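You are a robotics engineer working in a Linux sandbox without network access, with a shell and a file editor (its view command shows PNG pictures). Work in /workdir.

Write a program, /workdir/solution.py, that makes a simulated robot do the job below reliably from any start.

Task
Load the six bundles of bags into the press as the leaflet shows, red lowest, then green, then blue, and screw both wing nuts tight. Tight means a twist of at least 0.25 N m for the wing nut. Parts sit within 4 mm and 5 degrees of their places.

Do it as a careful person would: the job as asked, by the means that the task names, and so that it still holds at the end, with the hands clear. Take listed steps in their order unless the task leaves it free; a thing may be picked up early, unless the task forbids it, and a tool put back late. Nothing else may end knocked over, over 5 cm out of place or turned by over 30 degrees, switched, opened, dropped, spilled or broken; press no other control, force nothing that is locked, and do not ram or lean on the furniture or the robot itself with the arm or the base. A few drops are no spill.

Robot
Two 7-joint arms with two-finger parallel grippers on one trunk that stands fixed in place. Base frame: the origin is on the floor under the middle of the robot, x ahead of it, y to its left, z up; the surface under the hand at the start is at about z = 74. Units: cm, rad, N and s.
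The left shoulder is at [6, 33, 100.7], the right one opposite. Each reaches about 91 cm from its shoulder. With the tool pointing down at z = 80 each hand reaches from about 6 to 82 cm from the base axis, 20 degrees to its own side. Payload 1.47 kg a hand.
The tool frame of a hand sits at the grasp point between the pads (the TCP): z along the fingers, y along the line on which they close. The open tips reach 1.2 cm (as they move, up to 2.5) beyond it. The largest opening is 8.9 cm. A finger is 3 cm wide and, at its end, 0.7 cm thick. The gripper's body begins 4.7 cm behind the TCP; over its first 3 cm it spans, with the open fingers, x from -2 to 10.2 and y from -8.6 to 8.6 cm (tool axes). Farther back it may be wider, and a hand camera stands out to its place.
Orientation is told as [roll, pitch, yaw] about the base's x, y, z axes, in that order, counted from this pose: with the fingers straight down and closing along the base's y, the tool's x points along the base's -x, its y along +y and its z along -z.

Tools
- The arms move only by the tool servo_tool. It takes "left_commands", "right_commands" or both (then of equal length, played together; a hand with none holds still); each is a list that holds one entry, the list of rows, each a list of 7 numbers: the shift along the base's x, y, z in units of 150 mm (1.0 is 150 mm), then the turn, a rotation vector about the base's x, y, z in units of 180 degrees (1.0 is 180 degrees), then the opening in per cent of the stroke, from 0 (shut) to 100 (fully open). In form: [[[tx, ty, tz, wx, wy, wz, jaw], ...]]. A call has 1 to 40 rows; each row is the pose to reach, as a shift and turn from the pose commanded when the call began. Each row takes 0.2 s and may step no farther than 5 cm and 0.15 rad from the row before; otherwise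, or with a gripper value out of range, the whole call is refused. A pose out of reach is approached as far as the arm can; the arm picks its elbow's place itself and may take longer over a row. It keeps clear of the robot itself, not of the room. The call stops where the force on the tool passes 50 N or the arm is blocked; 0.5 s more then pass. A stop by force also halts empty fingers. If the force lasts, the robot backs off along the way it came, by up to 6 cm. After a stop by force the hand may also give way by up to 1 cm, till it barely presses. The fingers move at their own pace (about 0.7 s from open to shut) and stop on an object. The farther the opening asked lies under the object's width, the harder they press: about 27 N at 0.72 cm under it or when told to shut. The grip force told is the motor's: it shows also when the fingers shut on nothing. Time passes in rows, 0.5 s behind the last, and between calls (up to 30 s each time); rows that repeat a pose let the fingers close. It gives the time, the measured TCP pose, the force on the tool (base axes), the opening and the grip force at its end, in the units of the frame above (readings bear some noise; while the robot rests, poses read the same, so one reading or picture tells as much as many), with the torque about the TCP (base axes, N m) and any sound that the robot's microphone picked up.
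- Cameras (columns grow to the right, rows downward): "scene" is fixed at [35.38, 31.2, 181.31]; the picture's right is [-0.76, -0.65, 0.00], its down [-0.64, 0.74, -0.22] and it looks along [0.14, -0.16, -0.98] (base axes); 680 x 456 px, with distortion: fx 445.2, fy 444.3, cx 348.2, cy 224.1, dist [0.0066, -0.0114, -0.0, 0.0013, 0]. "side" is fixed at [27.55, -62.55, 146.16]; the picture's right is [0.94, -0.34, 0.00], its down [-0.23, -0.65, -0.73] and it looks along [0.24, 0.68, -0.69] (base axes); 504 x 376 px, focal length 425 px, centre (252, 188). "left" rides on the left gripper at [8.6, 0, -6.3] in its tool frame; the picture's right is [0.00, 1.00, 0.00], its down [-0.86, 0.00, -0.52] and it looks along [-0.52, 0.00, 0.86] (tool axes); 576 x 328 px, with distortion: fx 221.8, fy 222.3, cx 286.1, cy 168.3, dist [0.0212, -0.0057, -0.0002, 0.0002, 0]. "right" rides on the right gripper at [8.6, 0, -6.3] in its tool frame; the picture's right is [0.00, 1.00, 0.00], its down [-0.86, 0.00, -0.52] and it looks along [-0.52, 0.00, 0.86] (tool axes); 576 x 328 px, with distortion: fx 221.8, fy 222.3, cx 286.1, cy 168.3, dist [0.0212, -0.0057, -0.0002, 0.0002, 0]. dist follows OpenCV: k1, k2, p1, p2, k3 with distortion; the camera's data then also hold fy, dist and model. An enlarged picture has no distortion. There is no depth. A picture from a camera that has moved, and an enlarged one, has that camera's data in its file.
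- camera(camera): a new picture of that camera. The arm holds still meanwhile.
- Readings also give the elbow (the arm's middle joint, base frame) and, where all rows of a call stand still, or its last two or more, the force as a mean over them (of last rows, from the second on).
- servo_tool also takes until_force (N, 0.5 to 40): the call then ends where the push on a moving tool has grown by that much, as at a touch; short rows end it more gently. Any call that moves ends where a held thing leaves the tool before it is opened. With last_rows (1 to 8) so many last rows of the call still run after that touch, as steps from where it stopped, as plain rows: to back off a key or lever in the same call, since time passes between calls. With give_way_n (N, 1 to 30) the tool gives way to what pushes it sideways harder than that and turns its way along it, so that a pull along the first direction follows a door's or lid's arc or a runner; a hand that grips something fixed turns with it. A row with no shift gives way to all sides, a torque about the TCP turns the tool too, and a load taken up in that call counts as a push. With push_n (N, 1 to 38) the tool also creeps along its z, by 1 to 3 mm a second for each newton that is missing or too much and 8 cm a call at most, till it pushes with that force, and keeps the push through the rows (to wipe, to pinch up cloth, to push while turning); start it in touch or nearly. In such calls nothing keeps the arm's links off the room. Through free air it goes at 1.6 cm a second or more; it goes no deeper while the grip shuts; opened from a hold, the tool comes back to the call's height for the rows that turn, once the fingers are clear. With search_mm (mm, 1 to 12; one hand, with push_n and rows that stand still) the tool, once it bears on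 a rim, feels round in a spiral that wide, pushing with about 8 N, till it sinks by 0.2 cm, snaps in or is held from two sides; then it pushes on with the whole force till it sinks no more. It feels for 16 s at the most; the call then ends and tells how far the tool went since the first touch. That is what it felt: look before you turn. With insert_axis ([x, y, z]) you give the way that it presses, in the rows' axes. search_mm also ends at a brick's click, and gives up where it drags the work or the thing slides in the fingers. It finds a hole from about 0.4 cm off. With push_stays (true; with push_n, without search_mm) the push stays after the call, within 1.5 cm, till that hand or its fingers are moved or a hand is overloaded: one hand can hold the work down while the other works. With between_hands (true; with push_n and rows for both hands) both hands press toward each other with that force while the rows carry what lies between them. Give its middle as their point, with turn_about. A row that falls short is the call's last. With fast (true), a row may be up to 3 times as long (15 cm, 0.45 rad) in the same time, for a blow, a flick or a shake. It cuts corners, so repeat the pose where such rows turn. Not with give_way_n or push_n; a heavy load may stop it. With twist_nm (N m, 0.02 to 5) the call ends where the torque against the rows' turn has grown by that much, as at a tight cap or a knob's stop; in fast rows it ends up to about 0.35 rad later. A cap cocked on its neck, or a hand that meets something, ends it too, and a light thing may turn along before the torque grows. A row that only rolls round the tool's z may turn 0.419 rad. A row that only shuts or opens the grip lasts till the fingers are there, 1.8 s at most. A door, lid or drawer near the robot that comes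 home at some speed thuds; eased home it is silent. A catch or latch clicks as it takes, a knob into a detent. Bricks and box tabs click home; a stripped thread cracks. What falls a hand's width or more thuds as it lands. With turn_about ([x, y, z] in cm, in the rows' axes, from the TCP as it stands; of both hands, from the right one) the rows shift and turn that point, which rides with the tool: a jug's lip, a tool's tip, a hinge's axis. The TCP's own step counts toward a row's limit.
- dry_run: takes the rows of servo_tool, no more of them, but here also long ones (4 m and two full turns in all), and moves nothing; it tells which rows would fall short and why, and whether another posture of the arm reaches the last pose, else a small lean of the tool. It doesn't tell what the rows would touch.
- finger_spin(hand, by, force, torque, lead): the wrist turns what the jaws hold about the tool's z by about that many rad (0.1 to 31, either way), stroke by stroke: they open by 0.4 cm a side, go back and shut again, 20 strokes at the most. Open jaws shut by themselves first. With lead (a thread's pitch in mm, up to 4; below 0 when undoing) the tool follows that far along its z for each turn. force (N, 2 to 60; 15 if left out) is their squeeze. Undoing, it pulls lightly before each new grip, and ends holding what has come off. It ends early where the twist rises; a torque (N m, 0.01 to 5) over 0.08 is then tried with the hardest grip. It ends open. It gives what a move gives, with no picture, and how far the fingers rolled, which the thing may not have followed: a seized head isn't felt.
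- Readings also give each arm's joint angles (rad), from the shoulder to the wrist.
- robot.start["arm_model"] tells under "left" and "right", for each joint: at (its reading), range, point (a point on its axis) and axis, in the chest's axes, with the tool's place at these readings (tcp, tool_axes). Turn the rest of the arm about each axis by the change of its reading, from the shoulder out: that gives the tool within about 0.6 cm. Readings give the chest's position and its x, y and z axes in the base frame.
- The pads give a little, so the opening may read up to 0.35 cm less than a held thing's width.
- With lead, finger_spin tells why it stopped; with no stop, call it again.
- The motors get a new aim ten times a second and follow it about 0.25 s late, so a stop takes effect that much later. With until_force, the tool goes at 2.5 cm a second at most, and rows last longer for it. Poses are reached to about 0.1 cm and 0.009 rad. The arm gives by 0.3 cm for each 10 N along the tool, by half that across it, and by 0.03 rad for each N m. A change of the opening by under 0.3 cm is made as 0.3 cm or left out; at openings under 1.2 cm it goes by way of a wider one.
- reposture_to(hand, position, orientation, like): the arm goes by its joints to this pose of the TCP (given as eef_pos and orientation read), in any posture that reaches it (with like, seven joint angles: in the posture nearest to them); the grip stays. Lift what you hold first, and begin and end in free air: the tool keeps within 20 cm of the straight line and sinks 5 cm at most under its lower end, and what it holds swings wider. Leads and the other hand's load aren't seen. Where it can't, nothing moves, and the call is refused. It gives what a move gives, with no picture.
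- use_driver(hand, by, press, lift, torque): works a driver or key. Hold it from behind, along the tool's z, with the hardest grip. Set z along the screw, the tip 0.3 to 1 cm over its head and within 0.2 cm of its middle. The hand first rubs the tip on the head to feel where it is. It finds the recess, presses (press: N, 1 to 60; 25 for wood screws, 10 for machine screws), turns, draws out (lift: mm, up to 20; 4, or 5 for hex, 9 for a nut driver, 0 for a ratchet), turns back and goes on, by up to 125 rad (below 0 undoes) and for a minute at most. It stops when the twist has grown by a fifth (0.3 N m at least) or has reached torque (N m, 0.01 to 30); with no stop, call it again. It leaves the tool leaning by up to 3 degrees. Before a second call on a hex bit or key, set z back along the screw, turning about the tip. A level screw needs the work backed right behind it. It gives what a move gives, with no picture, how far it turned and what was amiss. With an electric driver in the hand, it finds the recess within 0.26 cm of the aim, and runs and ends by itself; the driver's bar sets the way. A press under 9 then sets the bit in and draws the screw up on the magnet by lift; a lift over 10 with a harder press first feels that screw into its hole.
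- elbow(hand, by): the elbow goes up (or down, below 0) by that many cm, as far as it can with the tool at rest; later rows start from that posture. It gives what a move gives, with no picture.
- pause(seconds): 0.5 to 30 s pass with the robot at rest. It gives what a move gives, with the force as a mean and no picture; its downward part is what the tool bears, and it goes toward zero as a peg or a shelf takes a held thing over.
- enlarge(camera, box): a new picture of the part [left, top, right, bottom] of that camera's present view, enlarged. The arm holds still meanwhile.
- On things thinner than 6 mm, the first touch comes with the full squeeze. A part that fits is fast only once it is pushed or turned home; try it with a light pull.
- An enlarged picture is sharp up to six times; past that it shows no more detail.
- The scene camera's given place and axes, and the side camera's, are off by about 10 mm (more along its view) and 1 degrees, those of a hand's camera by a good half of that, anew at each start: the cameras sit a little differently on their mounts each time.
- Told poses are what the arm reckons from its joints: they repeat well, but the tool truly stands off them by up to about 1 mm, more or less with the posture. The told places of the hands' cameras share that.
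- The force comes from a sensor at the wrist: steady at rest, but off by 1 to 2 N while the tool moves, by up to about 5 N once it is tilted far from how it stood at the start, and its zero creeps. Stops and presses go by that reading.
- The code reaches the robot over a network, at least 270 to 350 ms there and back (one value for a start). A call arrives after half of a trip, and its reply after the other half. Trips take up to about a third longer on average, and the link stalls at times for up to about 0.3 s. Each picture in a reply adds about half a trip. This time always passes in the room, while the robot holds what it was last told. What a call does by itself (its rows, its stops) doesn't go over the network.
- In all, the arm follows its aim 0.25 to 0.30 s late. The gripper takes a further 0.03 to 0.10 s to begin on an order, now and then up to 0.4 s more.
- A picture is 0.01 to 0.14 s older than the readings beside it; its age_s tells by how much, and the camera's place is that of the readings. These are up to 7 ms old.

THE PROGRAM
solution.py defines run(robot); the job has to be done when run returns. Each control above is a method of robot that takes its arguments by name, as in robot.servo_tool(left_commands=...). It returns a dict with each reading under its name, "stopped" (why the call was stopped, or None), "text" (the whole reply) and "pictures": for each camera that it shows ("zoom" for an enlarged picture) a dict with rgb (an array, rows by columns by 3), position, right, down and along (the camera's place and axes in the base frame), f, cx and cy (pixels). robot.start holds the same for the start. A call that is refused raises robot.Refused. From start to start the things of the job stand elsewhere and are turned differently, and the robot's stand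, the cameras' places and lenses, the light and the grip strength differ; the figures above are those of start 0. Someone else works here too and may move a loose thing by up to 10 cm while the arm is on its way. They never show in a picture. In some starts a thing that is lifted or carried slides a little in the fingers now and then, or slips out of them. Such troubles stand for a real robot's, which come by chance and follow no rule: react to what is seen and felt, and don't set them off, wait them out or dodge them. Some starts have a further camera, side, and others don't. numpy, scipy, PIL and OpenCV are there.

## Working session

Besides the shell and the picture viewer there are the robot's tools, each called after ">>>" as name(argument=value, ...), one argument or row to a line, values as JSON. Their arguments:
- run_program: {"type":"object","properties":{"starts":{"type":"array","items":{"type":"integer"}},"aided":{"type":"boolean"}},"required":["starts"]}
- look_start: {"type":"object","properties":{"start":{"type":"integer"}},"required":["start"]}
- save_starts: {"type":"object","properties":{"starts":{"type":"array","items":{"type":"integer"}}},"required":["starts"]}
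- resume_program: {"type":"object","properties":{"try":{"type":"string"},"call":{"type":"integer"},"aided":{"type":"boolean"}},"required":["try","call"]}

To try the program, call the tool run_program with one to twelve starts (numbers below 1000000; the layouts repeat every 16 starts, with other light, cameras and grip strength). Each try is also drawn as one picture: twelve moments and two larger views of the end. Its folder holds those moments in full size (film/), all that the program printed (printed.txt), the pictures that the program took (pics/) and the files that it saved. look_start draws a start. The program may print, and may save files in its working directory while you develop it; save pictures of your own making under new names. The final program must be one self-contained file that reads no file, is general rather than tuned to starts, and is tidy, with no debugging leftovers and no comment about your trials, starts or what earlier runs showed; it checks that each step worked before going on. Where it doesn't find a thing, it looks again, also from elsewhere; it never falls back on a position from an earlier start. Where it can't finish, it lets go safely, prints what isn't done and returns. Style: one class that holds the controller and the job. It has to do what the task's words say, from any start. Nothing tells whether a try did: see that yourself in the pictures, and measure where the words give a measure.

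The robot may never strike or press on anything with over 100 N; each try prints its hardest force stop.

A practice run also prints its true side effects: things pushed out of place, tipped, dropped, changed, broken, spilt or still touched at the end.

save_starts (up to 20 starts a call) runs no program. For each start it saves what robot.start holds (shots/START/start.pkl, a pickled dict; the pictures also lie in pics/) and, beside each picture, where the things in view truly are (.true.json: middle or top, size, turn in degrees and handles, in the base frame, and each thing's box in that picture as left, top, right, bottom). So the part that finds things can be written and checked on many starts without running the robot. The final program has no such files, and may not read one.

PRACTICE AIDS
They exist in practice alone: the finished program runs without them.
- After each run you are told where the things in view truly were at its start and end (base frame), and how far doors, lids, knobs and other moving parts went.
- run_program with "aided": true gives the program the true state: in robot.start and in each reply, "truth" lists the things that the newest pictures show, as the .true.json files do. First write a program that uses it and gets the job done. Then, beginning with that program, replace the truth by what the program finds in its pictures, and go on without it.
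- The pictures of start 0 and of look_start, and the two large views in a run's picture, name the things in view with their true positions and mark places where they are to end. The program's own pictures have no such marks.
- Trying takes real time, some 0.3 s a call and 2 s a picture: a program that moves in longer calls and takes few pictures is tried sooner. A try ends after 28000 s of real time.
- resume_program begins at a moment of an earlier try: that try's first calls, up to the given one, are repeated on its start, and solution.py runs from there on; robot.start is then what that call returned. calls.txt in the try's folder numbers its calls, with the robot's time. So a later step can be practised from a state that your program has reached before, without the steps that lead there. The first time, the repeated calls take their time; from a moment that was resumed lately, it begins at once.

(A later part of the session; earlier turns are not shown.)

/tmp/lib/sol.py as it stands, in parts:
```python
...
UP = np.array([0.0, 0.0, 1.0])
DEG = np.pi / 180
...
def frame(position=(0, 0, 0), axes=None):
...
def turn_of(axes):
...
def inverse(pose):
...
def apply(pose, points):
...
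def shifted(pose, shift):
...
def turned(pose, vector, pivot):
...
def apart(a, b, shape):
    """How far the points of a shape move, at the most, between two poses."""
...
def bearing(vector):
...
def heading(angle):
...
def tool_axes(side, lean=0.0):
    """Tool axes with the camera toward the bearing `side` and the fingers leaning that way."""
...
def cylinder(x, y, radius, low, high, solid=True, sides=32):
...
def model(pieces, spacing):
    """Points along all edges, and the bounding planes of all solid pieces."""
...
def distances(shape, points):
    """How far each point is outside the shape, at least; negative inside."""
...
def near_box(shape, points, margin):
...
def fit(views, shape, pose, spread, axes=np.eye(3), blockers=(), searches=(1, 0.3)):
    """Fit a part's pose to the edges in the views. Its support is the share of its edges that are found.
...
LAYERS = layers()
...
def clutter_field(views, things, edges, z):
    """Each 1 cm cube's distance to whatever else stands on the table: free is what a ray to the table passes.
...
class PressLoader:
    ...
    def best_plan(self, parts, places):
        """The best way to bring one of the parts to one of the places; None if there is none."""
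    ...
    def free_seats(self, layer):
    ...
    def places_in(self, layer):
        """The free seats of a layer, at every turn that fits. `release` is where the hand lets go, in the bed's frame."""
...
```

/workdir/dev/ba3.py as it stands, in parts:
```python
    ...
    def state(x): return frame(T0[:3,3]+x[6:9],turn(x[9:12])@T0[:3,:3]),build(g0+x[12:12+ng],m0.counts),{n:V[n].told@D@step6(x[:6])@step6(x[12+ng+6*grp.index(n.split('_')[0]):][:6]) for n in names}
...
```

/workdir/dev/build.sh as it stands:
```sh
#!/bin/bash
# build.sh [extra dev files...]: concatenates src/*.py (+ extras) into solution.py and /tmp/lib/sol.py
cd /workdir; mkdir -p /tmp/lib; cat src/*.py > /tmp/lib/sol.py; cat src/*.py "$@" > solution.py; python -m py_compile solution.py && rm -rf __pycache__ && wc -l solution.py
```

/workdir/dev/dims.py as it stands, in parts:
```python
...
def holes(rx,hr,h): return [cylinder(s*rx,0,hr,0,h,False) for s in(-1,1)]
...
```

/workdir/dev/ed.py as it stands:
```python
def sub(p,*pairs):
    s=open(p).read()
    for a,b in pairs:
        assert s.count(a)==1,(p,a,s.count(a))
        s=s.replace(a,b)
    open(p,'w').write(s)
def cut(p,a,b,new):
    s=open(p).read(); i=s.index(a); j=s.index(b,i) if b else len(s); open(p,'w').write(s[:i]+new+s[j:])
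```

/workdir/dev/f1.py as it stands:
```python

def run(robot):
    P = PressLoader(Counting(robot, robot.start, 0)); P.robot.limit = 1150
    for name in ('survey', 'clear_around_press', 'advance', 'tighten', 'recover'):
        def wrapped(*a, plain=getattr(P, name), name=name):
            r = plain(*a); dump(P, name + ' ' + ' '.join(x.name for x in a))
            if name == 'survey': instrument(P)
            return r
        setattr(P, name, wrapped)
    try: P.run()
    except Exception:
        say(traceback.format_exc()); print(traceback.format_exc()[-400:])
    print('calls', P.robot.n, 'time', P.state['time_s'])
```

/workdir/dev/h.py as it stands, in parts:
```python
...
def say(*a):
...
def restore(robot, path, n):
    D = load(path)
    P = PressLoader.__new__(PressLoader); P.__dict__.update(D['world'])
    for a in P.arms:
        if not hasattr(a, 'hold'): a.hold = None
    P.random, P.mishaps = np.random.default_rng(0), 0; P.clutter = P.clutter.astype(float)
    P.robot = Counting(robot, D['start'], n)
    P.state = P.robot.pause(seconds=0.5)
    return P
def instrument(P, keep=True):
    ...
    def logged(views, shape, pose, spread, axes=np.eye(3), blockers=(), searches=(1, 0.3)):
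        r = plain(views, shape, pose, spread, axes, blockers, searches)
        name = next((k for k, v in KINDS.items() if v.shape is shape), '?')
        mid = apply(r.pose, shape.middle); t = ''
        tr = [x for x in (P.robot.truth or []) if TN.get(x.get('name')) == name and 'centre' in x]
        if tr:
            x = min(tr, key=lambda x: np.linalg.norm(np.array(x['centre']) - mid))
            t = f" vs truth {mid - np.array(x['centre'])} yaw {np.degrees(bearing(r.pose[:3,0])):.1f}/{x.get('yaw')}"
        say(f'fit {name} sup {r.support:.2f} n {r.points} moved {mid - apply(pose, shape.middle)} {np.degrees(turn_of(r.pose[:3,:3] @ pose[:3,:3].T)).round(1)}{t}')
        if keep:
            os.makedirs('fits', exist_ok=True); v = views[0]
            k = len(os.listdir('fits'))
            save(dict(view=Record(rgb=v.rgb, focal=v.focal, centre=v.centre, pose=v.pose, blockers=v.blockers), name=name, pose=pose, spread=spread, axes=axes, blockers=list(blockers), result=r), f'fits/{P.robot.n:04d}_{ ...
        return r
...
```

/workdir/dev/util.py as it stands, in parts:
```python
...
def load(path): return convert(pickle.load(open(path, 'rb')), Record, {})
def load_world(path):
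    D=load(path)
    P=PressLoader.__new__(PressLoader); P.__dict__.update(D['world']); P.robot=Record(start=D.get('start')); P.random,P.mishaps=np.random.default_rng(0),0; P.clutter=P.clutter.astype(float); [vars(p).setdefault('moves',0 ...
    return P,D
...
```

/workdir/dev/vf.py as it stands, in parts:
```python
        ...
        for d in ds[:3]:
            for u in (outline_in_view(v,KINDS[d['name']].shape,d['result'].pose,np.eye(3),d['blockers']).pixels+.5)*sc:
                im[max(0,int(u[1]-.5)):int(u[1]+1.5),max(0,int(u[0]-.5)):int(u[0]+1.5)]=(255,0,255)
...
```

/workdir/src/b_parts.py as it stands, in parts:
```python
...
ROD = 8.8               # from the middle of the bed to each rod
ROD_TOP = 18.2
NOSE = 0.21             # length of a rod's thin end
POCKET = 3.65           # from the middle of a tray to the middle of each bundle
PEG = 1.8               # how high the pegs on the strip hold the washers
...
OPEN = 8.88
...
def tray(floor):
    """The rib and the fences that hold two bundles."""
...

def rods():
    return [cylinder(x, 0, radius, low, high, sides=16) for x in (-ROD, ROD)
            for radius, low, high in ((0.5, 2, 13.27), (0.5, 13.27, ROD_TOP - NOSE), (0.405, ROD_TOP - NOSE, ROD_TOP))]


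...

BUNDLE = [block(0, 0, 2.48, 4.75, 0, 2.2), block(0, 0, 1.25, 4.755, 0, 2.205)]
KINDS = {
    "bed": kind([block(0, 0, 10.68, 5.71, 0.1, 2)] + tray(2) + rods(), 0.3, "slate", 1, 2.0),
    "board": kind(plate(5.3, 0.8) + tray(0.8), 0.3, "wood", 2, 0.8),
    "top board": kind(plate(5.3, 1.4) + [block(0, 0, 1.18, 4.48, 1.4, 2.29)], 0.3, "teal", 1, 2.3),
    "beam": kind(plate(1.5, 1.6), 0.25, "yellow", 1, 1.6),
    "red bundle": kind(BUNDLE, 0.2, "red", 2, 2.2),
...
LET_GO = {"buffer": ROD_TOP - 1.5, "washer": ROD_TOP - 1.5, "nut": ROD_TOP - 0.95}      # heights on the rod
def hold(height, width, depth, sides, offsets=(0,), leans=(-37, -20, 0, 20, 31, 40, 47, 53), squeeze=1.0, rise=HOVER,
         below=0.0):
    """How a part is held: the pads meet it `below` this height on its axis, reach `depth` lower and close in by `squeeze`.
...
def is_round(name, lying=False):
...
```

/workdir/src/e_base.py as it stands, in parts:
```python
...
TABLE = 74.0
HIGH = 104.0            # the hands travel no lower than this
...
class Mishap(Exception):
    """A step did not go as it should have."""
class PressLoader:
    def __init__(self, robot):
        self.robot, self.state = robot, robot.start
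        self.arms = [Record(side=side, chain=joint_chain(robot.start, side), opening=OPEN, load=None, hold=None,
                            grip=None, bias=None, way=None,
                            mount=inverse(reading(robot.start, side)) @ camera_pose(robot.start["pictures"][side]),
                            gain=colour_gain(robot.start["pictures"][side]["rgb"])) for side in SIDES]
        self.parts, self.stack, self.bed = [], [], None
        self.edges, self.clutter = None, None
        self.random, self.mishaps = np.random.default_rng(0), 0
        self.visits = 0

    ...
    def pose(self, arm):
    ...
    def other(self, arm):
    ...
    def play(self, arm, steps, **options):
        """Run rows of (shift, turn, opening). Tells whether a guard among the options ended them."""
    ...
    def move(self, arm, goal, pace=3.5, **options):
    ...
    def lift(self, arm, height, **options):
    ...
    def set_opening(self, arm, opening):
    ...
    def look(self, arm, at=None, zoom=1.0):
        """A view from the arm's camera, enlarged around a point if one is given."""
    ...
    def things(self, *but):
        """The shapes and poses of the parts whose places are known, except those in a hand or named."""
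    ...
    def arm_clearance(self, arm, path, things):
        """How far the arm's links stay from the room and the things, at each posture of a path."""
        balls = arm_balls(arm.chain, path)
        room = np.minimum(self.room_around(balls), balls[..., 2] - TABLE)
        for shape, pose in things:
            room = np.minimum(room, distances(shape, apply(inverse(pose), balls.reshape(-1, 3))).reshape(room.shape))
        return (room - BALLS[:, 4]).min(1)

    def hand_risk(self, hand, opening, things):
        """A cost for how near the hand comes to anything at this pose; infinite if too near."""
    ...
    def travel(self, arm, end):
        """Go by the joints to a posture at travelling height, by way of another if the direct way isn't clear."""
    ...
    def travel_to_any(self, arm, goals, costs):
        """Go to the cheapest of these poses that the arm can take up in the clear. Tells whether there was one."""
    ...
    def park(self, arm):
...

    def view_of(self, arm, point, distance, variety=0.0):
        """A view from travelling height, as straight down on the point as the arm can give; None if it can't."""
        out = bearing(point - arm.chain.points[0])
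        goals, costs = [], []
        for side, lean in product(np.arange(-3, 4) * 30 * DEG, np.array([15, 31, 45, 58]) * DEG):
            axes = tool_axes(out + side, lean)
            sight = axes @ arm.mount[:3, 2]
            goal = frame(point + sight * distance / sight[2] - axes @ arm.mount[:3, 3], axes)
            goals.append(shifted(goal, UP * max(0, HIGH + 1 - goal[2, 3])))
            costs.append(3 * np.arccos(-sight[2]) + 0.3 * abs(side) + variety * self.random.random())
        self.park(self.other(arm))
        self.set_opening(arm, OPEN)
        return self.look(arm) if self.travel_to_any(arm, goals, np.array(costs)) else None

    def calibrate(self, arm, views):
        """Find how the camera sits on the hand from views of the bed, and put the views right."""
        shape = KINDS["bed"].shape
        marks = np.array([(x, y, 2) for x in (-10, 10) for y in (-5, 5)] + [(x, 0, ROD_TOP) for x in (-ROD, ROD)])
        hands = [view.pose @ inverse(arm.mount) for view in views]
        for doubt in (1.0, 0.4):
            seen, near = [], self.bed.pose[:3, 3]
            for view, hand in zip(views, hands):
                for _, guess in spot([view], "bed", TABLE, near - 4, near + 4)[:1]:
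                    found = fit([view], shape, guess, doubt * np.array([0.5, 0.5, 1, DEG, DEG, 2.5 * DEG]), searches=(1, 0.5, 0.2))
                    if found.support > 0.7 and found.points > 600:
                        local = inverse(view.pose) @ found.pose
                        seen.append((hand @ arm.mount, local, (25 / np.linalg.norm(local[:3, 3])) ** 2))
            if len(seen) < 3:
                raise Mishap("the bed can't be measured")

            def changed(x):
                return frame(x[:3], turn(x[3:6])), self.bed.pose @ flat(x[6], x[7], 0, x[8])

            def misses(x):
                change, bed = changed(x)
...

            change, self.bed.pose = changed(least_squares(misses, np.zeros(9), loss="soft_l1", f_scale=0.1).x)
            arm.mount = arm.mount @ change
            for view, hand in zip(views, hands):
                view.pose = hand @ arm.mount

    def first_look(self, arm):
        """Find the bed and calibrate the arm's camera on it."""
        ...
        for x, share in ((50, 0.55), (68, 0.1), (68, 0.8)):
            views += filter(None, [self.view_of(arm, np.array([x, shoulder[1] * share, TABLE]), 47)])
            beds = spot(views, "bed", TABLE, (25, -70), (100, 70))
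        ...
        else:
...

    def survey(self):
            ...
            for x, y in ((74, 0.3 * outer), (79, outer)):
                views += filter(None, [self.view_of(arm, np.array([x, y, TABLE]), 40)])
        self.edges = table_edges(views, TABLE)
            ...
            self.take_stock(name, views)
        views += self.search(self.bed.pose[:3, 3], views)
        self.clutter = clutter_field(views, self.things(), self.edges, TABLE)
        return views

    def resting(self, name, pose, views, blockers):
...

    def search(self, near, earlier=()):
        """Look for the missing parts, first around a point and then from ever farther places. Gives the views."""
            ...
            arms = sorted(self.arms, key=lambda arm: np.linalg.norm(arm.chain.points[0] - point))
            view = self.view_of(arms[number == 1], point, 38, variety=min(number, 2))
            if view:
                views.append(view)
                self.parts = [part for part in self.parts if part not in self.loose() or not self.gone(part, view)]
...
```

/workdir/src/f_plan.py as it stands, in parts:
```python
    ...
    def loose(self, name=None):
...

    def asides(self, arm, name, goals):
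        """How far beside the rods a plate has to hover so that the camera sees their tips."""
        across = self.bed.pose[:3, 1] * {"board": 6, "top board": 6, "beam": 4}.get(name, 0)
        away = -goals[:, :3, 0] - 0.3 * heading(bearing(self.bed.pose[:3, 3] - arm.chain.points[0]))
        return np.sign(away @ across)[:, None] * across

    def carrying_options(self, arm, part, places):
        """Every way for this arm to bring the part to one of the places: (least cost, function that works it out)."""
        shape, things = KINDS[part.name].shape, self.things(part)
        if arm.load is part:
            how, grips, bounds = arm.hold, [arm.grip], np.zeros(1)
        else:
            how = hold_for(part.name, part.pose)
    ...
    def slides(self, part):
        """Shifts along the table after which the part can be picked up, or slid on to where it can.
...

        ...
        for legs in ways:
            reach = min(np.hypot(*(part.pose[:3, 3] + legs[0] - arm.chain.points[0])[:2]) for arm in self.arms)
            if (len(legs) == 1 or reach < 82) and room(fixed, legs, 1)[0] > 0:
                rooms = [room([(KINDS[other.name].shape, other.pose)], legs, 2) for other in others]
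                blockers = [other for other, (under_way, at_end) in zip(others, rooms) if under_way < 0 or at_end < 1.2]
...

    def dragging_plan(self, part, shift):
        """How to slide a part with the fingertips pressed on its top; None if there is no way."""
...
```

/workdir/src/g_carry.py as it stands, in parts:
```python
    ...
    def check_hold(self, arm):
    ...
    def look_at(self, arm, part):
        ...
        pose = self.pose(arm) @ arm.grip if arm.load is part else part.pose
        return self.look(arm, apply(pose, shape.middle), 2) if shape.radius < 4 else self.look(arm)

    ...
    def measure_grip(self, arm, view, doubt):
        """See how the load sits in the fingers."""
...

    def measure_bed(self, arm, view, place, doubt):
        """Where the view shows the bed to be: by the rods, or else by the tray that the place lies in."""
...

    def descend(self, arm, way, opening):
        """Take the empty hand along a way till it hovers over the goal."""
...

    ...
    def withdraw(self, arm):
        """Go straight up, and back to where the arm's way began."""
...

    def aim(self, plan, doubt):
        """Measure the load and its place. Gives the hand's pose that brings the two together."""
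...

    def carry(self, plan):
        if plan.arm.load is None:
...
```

```bash
cd /workdir; cat > /tmp/e1.py <<'EOF'
from ed import *
sub('src/b_parts.py',
("""NOSE = 0.21             # length of a rod's thin end
""","""SHOULDER = 13.27        # where a rod's thread ends and its shank begins
NOSE = 0.21             # length of a rod's thin end
"""),
("""def rods():
    return [cylinder(x, 0, radius, low, high, sides=16) for x in (-ROD, ROD)
            for radius, low, high in ((0.5, 2, 13.27), (0.5, 13.27, ROD_TOP - NOSE), (0.405, ROD_TOP - NOSE, ROD_TOP))]
""","""def rods(*spans):
    return [cylinder(x, 0, radius, low, high, sides=16) for x in (-ROD, ROD) for radius, low, high in spans]
"""),
("""BUNDLE = [block""","""THREADS = rods((0.5, SHOULDER, ROD_TOP - NOSE), (0.405, ROD_TOP - NOSE, ROD_TOP))
ROD_ENDS = model(THREADS, 0.1)
BUNDLE = [block"""),
("tray(2) + rods(), 0.3","tray(2) + rods((0.5, 2, SHOULDER)) + THREADS, 0.3"))
sub('src/e_base.py',
("grip=None, bias=None, way=None,","grip=None, bias=None, way=None, bed=None,"),
("""        for shape, pose in things:
            room = np.minimum(room, distances(shape, apply(inverse(pose), balls.reshape(-1, 3))).reshape(room.shape))
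""","""        for shape, pose in things:
            local = apply(inverse(pose), balls)
            near = near_box(shape, local, 12)
            room[near] = np.minimum(room[near], distances(shape, local[near]))
"""),
("""            arm.mount = arm.mount @ change
""","""            arm.mount, arm.bed = arm.mount @ change, self.bed.pose
"""),
("""        self.clutter = clutter_field(views, self.things(), self.edges, TABLE)
        return views
""","""        self.clutter = clutter_field(views, self.things(), self.edges, TABLE)
        return True
"""),
("views += self.search(self.bed.pose[:3, 3], views)","views += self.search(self.bed.pose[:3, 3])"),
("def search(self, near, earlier=()):","def search(self, near):"))
cut('src/f_plan.py',"    def asides(","    def carrying_options",'''    def asides(self, arm, name, goals):
        """How far beside the rods a load has to hover so that the camera sees their tips past it."""
        cameras = goals[:, :3, :3] @ arm.mount[:3, 3]
        away = -goals[:, :3, 0] * (1, 1, 0)
        if name not in LET_GO:
            across = self.bed.pose[:3, 1]
            away = np.outer((away - 0.3 * heading(bearing(self.bed.pose[:3, 3] - arm.chain.points[0]))) @ across, across)
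        away /= np.linalg.norm(away, axis=1)[:, None]
        needed = 1.55 * (KINDS[name].shape.size[1] / 2 + 1) + 0.4 * (cameras * away).sum(1)
        return away * np.maximum(needed, 0)[:, None]

''')
sub('src/f_plan.py',
("""            reach = min(np.hypot(*(part.pose[:3, 3] + legs[0] - arm.chain.points[0])[:2]) for arm in self.arms)
            if (len(legs) == 1 or reach < 82) and room(fixed, legs, 1)[0] > 0:
""","""            if room(fixed, legs, 1)[0] > 0:
"""))
cut('src/g_carry.py',"    def measure_bed(","    def descend(",'''    def measure_bed(self, arm, view, place):
        """See where the bed is for this arm: by the rods, or else by the tray that the place lies in."""
        base = self.bed if place.threaded else next(part for part in self.stack[::-1] if "bundle" not in part.name)
        blockers = self.things(base) + [(KINDS[arm.load.name].shape, self.pose(arm) @ arm.grip)]
        shape, spread = KINDS[base.name].shape, [0.24, 0.24, 0.12, 0.2 * DEG, 0.2 * DEG, 0.9 * DEG]
        if place.threaded:
            shape, spread = ROD_ENDS, [0.2, 0.2, 0.02, 0.02 * DEG, 0.02 * DEG, 0.4 * DEG]
        for wider in (1, 3):
            seen = fit([view], shape, arm.bed @ base.seat, np.multiply(spread, (wider, wider, 1, 1, 1, wider)), blockers=blockers)
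            near = apart(seen.pose, arm.bed @ base.seat, shape) < 0.5
            if seen.points > (100 if near else 300) and seen.support > (0.6 if near else 0.8):
                arm.bed = seen.pose @ inverse(base.seat)
                return

''')
cut('src/g_carry.py',"    def aim(","    def carry(",'''    def see_load(self, plan, doubt):
        """Check that the load sits in the fingers as planned. Gives the view."""
        view = self.look_at(plan.arm, plan.part)
        self.measure_grip(plan.arm, view, doubt)
        if apart(plan.arm.grip, plan.grip, KINDS[plan.part.name].shape) > 0.8:
            raise Mishap(f"the {plan.part.name} has shifted in the fingers")
        return view

    def wrench(self, arm):
        """The force on the hand and, in N cm, the torque about the upright through the bed's middle."""
        force, torque = (np.array(self.state[f"{arm.side}_ft_{which}"]) for which in ("force", "torque"))
        return np.r_[force, 100 * torque[2] + np.cross((self.pose(arm) - arm.bed)[:3, 3], force)[2]]

    def eased(self, arm, aim, unloaded):
        """The aim for a plate on the rods, moved away from where they press on the sides of its holes."""
        *force, torque = self.wrench(arm) - unloaded
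        along, across, _ = force @ arm.bed[:3, :3]
        pushes = np.array([along, (across + torque / ROD) / 2, (across - torque / ROD) / 2])
        along, one, two = 0.1 * np.tanh(pushes / 0.7) + pushes / 70
        say("ease", pushes.round(1))
        return shifted(turned(aim, UP * (one - two) / (2 * ROD), arm.bed[:3, 3]), arm.bed[:3, :2] @ (along, (one + two) / 2))

    def sink(self, arm, aim, beyond, ledges):
        """Go down till the load bears on something, slowly near the ledges. Gives how far above the aim it ends."""
        start = self.pose(arm)
        heights = [start[2, 3] - aim[2, 3]] * 2
        while heights[-1] > -beyond:
            ahead = [heights[-1] - ledge - 0.4 for ledge in (*ledges, 0) if heights[-1] > ledge - 0.6 or ledge == 0]
            heights.append(max(-beyond, heights[-1] - np.clip(min(ahead), 0.12, 3)))
        twist = turn_of(aim[:3, :3] @ start[:3, :3].T)
        self.play(arm, [((aim - start)[:3, 3] + UP * height, twist, arm.opening) for height in heights[1:]], until_force=2.5)
        self.check_hold(arm)
        return self.pose(arm)[2, 3] - aim[2, 3]

    def lower(self, arm, goal, place):
        """Lower the load to its place. Where it catches, lift it a little and try again a hair aside."""
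        ledges = [top - place.release[2, 3] for top in (ROD_TOP, SHOULDER) if top > place.release[2, 3]] if place.threaded else []
        slack, beyond = (0.4, 0.1) if place.threaded else (0.12, 0.6) if place.seat is not None else (0.5, 0.8)
        aim, centre, caught, tries, unloaded = goal, goal, np.inf, 0, self.wrench(arm)
        while (height := self.sink(arm, aim, beyond, ledges)) > slack + min(0.15, 0.04 * tries):
            say("height", round(height, 2))
            if height < caught - 0.8:
                centre, caught, tries = aim, height, 0
            tries += 1
            if tries > 10:
                raise Mishap(f"the {arm.load.name} does not go down to its place")
            on_rods = len(ledges) == 2 and height < ledges[0] - 1.5
            aim = shifted(centre, (0.14 if on_rods else 0.08 * np.sqrt(tries)) * heading(2.4 * tries))
            self.move(arm, shifted(aim, UP * (height + 0.55)), pace=0.3)
            if on_rods and np.abs((self.wrench(arm) - unloaded) / (1, 1, np.inf, ROD)).max() > 0.7:
                aim = centre = self.eased(arm, aim, unloaded)
        say("height", round(height, 2))

    def deliver(self, plan):
        arm, part, way, place = plan.arm, plan.part, plan.put, plan.place
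        self.park(self.other(arm))
        self.travel(arm, way.path[0])
        self.check_hold(arm)
        self.see_load(plan, 1.0)
        arm.way, goal = way, place.pose @ inverse(arm.grip)
        self.move(arm, shifted(goal, UP * way.rise + way.aside))
        if place.seat is not None:
            self.measure_bed(arm, self.see_load(plan, 0.6), place)
            goal = arm.bed @ place.release @ inverse(arm.grip)
            self.move(arm, shifted(goal, UP * way.rise), pace=2)
        self.lower(arm, goal, place)
        part.pose, arm.load = place.pose, None
        self.set_opening(arm, arm.hold.width + 0.6)
        self.lift(arm, 2, pace=0.7)
        self.lift(arm, way.rise - 2, pace=2)
        if place.seat is not None:
            self.check_seat(arm, part, place)
        self.withdraw(arm)

    def check_seat(self, arm, part, place):
        """Count the part as loaded if it is seen in its seat. The beam may rock, and the rings with it."""
        shape, rocking = KINDS[part.name].shape, part.name in LET_GO
        seat = arm.bed @ (place.release if part.name == "nut" else place.seat)
        spread = [0.2, 0.2, 0.4 if rocking else 0.15, 1.5 * DEG, 1.5 * DEG, (0.01 if is_round(part.name) else 8 if rocking else 2) * DEG]
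        for attempt in range(3):
            if attempt:
                self.withdraw(arm)
                self.face(arm, seat[:3, 3], 22, variety=attempt)
            view = self.look(arm, apply(seat, shape.middle), 2 + attempt) if rocking else self.look(arm)
            seen = fit([view], shape, seat, spread, blockers=self.things(part))
            if seen.support > 0.55 and seen.points > 40:
                break
        else:
            self.parts.remove(part)
            raise Mishap(f"the {part.name} can't be made out in its seat")
        offset = apply(seen.pose, shape.middle) - apply(seat, shape.middle)
        change = turn_of(seen.pose[:3, :3] @ seat[:3, :3].T)
        askew = np.linalg.norm(change[:2] if rocking else change)
        say("seat", part.name, round(seen.support, 2), seen.points, offset.round(2), round(askew / DEG, 1))
        limits = (0.45, 1.1, 12 * DEG) if rocking else (0.4, 0.6, 7 * DEG) if place.threaded else (0.28, 0.15, 2.2 * DEG)
        part.pose = self.bed.pose @ inverse(arm.bed) @ seen.pose
        if (np.array([np.hypot(*offset[:2]), offset[2], askew]) > limits).any():
            raise Mishap(f"the {part.name} is not in its seat")
        part.seat = place.seat
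        self.stack.append(part)

''')
cut('src/e_base.py','    def view_of(','    def calibrate(','''    def face(self, arm, point, distance, variety=0.0):
        """Have the camera look from travelling height, as straight down on the point as it can. Tells whether it does."""
        out = bearing(point - arm.chain.points[0])
        goals, costs = [], []
        for side, lean in product(np.arange(-3, 4) * 30 * DEG, np.array([15, 31, 45, 58]) * DEG):
            axes = tool_axes(out + side, lean)
            sight = axes @ arm.mount[:3, 2]
            goal = frame(point + sight * distance / sight[2] - axes @ arm.mount[:3, 3], axes)
            goals.append(shifted(goal, UP * max(0, HIGH + 1 - goal[2, 3])))
            costs.append(3 * np.arccos(-sight[2]) + 0.3 * abs(side) + variety * self.random.random())
        self.park(self.other(arm))
        self.set_opening(arm, OPEN)
        return self.travel_to_any(arm, goals, np.array(costs))

    def views_of(self, arm, point, distance, variety=0.0):
        return [self.look(arm)] if self.face(arm, point, distance, variety) else []

''')
sub('src/e_base.py',
("views += filter(None, [self.view_of(arm, np.array([x, shoulder[1] * share, TABLE]), 47)])","views += self.views_of(arm, np.array([x, shoulder[1] * share, TABLE]), 47)"),
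("views += filter(None, [self.view_of(arm, np.array([x, y, TABLE]), 40)])","views += self.views_of(arm, np.array([x, y, TABLE]), 40)"),
("""            view = self.view_of(arms[number == 1], point, 38, variety=min(number, 2))
            if view:
""","""            for view in self.views_of(arms[number == 1], point, 38, variety=min(number, 2)):
"""))
sub('src/g_carry.py',
("""        return self.look(arm, apply(pose, shape.middle), 2) if shape.radius < 4 else self.look(arm)""",
 """        near = np.linalg.norm(apply(pose, shape.middle) - self.pose(arm)[:3, 3]) < 14
        return self.look(arm, apply(pose, shape.middle), 2 if near else 3) if shape.radius < 4 else self.look(arm)"""))
sub('dev/h.py',
("""        name = next((k for k, v in KINDS.items() if v.shape is shape), '?')""","""        name = next((k for k, v in KINDS.items() if v.shape is shape), 'rods')"""),
("""        if not hasattr(a, 'hold'): a.hold = None""","""        vars(a).setdefault('bed', P.bed.pose)"""))
sub('dev/util.py',("[vars(p).setdefault('moves',0) for p in P.parts]","[vars(p).setdefault('moves',0) for p in P.parts]; [vars(a).setdefault('bed',P.bed.pose) for a in P.arms]"))
sub('dev/vf.py',("KINDS[d['name']].shape","(ROD_ENDS if d['name']=='rods' else KINDS[d['name']].shape)"))
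EOF
PYTHONPATH=dev python /tmp/e1.py && dev/build.sh dev/h.py dev/f1.py; grep -n "look_at" src/*.py | head -20
cat > dev/p9.py <<'EOF'
from util import *
P,D=load_world(sorted(glob.glob('/workdir/runs/020_start39/w*.pkl'))[-1])
part=P.loose('green bundle')[0]; t=time.time()
for shift,bl in islice(P.slides(part),4):
    d=P.dragging_plan(part,shift); print(shift,[b.name for b in bl], d and d.cost, time.time()-t)
EOF
cd dev; timeout 300 python p9.py; cat p7.py | head -40
```

```text
1898 solution.py
src/g_carry.py:17:    def look_at(self, arm, part):
src/g_carry.py:25:        seen = self.resting(part.name, part.pose, [self.look_at(arm, part)], self.things(part))
src/g_carry.py:48:        self.measure_grip(arm, self.look_at(arm, arm.load), 0.5)
src/g_carry.py:110:        view = self.look_at(plan.arm, plan.part)
src/h_nuts.py:27:        view, best = self.look_at(arm, nut), Record(support=0.0)
[  0. -12.   0.] [] 1.3212910039312729 2.6167547702789307
[  4.104 -11.276   0.   ] [] 3.0718787718921288 3.488973617553711
[  0. -16.   0.] [] 1.4695670615507632 4.272959470748901
from util import *
f=lambda h: np.degrees(np.arctan2(h[2,0],-h[2,2]))
for st in sys.argv[1:]:
    P,D=load_world(f'/tmp/stacked_{st}.pkl'); out=st
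    for n in P.loose('nut'):
        t=time.time(); pl=P.best_plan([n],P.places_in(LAYERS[-1]))
        out+=f" | {n.pose[:2,3].round()} "+(f"{pl.arm.side[0]}{pl.cost:.1f} pick {pl.pick.cost:.1f}/{f(pl.pick.goal):.0f} put {pl.put.cost:.1f}/{f(pl.put.goal):.0f}" if pl else 'none')+f' {time.time()-t:.0f}s'
    print(out,flush=True)
```

```bash
cd /workdir; cat > /tmp/e2.py <<'EOF'
from ed import *
sub('src/g_carry.py',
("""        near = np.linalg.norm(apply(pose, shape.middle) - self.pose(arm)[:3, 3]) < 14
        return self.look(arm, apply(pose, shape.middle), 2 if near else 3) if shape.radius < 4 else self.look(arm)""",
"""        return self.look(arm, apply(pose, shape.middle), 2) if shape.radius < 4 else self.look(arm)"""),
("(100 if near else 300)","(70 if near else 300)"))
EOF
PYTHONPATH=dev python /tmp/e2.py && dev/build.sh dev/h.py dev/f1.py; python -m pyflakes /tmp/lib/sol.py 2>&1 | grep -v "'say'" | head
cat > dev/p10.py <<'EOF'
from util import *
import sol; sol.say=print
P,D=load_world(sorted(glob.glob('/workdir/runs/020_start41/w*.pkl'))[-1])
print([p.name for p in P.stack][-3:], [a.load and a.load.name for a in P.arms])
for a in P.arms: a.load=None
for L in LAYERS[-3:]:
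    if P.loose(L.name) and P.free_seats(L):
        t=time.time(); pl=P.best_plan(P.loose(L.name),P.places_in(L)); print(L.name, pl and (pl.cost, pl.put.aside, pl.put.goal[:3,2]), time.time()-t)
P.play=lambda arm,steps,**o: print(np.array([s[0][2] for s in steps]).round(2))
a=P.arms[0]; h=P.pose(a)
P.sink(a,shifted(h,-UP*16.5),0.1,[14,9.07]); P.sink(a,shifted(h,-UP*8),0.6,[]); P.sink(a,shifted(h,-UP*8.2),0.1,[5.7,.77]); P.sink(a,shifted(h,-UP*4),0.1,[1.5])
print(P.eased(a,h,P.wrench(a)+(1,0,0,10))-h)
EOF
cd dev; timeout 300 python p10.py
```

```text
1897 solution.py
python3.13: No module named pyflakes
['top board', 'beam', 'buffer'] [None, 'buffer']
buffer (np.float64(2.8203037901586745), array([ 0.042, -3.804,  0.   ]), array([-0.01 ,  0.799, -0.602])) 0.2747049331665039
washer (np.float64(0.5066968583943918), array([-1.291, -0.765,  0.   ]), array([ 0.294,  0.174, -0.94 ])) 2.634810447692871
nut (np.float64(0.6168245235413955), array([0., 0., 0.]), array([0.759, 0.652, 0.   ])) 3.2547457218170166
[  0.    -2.1   -2.22  -2.34  -2.46  -2.58  -2.7   -2.82  -2.94  -3.06  -3.18  -6.18  -7.03  -7.15  -7.27  -7.39  -7.51  -7.63  -7.75  -7.87  -7.99  -8.11 -11.11 -14.11
 -16.1  -16.22 -16.34 -16.46 -16.58 -16.6 ]
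[ 0.   -3.   -6.   -7.6  -7.72 -7.84 -7.96 -8.08 -8.2  -8.32 -8.44 -8.56 -8.6 ]
[ 0.   -2.1  -2.22 -2.34 -2.46 -2.58 -2.7  -2.82 -2.94 -3.06 -3.18 -6.18 -7.03 -7.15 -7.27 -7.39 -7.51 -7.63 -7.75 -7.87 -7.99 -8.11 -8.23 -8.3 ]
[ 0.   -2.1  -2.22 -2.34 -2.46 -2.58 -2.7  -2.82 -2.94 -3.06 -3.18 -3.6  -3.72 -3.84 -3.96 -4.08 -4.1 ]
ease [ 0.  -0.1  1.1]
[[-0.    -0.007 -0.     0.143]
 [-0.007  0.    -0.     0.206]
 [ 0.     0.     0.     0.   ]
 [ 0.     0.     0.     0.   ]]
```

```bash
cd /workdir; cat > /tmp/e2.py <<'EOF'
from ed import *
sub('src/f_plan.py',
("""        away = -goals[:, :3, 0] * (1, 1, 0)
""","""        away = -(cameras + 0.5 * goals[:, :3, 0]) * (1, 1, 0)
"""),
("(away - 0.3 * heading(bearing(self.bed.pose[:3, 3] - arm.chain.points[0]))) @ across","(away - 2 * heading(bearing(self.bed.pose[:3, 3] - arm.chain.points[0]))) @ across"),
("        away /= np.linalg.norm(away, axis=1)[:, None]\n","        away /= np.linalg.norm(away, axis=1)[:, None] + 1e-9\n"))
EOF
PYTHONPATH=dev python /tmp/e2.py && dev/build.sh dev/h.py dev/f1.py; cat > dev/names.py <<'EOF'
import ast,sys,builtins,re
src=open('/workdir/solution.py').read(); t=ast.parse(src)
methods={n.name for c in ast.walk(t) if isinstance(c,ast.ClassDef) for n in c.body if isinstance(n,ast.FunctionDef)}
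stored={n.attr for n in ast.walk(t) if isinstance(n,ast.Attribute) and isinstance(n.ctx,ast.Store)}
used={n.attr for n in ast.walk(t) if isinstance(n,ast.Attribute) and isinstance(n.value,ast.Name) and n.value.id=='self'}
print('unknown self attrs',used-methods-stored); print('unused methods',methods-{n.attr for n in ast.walk(t) if isinstance(n,ast.Attribute)})
defs={n.id for n in ast.walk(t) if isinstance(n,ast.Name) and isinstance(n.ctx,ast.Store)}|{n.name for n in ast.walk(t) if isinstance(n,(ast.FunctionDef,ast.ClassDef))}|{a.arg for n in ast.walk(t) if isinstance(n,ast.arguments) for a in n.args+n.kwonlyargs+[x for x in (n.vararg,n.kwarg) if x]}|{(a.asname or a.name).split('.')[0] for n in ast.walk(t) if isinstance(n,(ast.Import,ast.ImportFrom)) for a in n.names}|{n.name for n in ast.walk(t) if isinstance(n,ast.ExceptHandler)}
loads={n.id for n in ast.walk(t) if isinstance(n,ast.Name) and isinstance(n.ctx,ast.Load)}
print('undefined',loads-defs-set(dir(builtins))); print('unused',defs-loads-methods)
EOF
python dev/names.py
```

```text
1897 solution.py
unknown self attrs set()
unused methods {'__init__', '__getattr__'}
undefined set()
unused {None, 'p6', 'ft', 'time', 'sys', '_', 'fill', 'restore', 'between', 'json'}
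```

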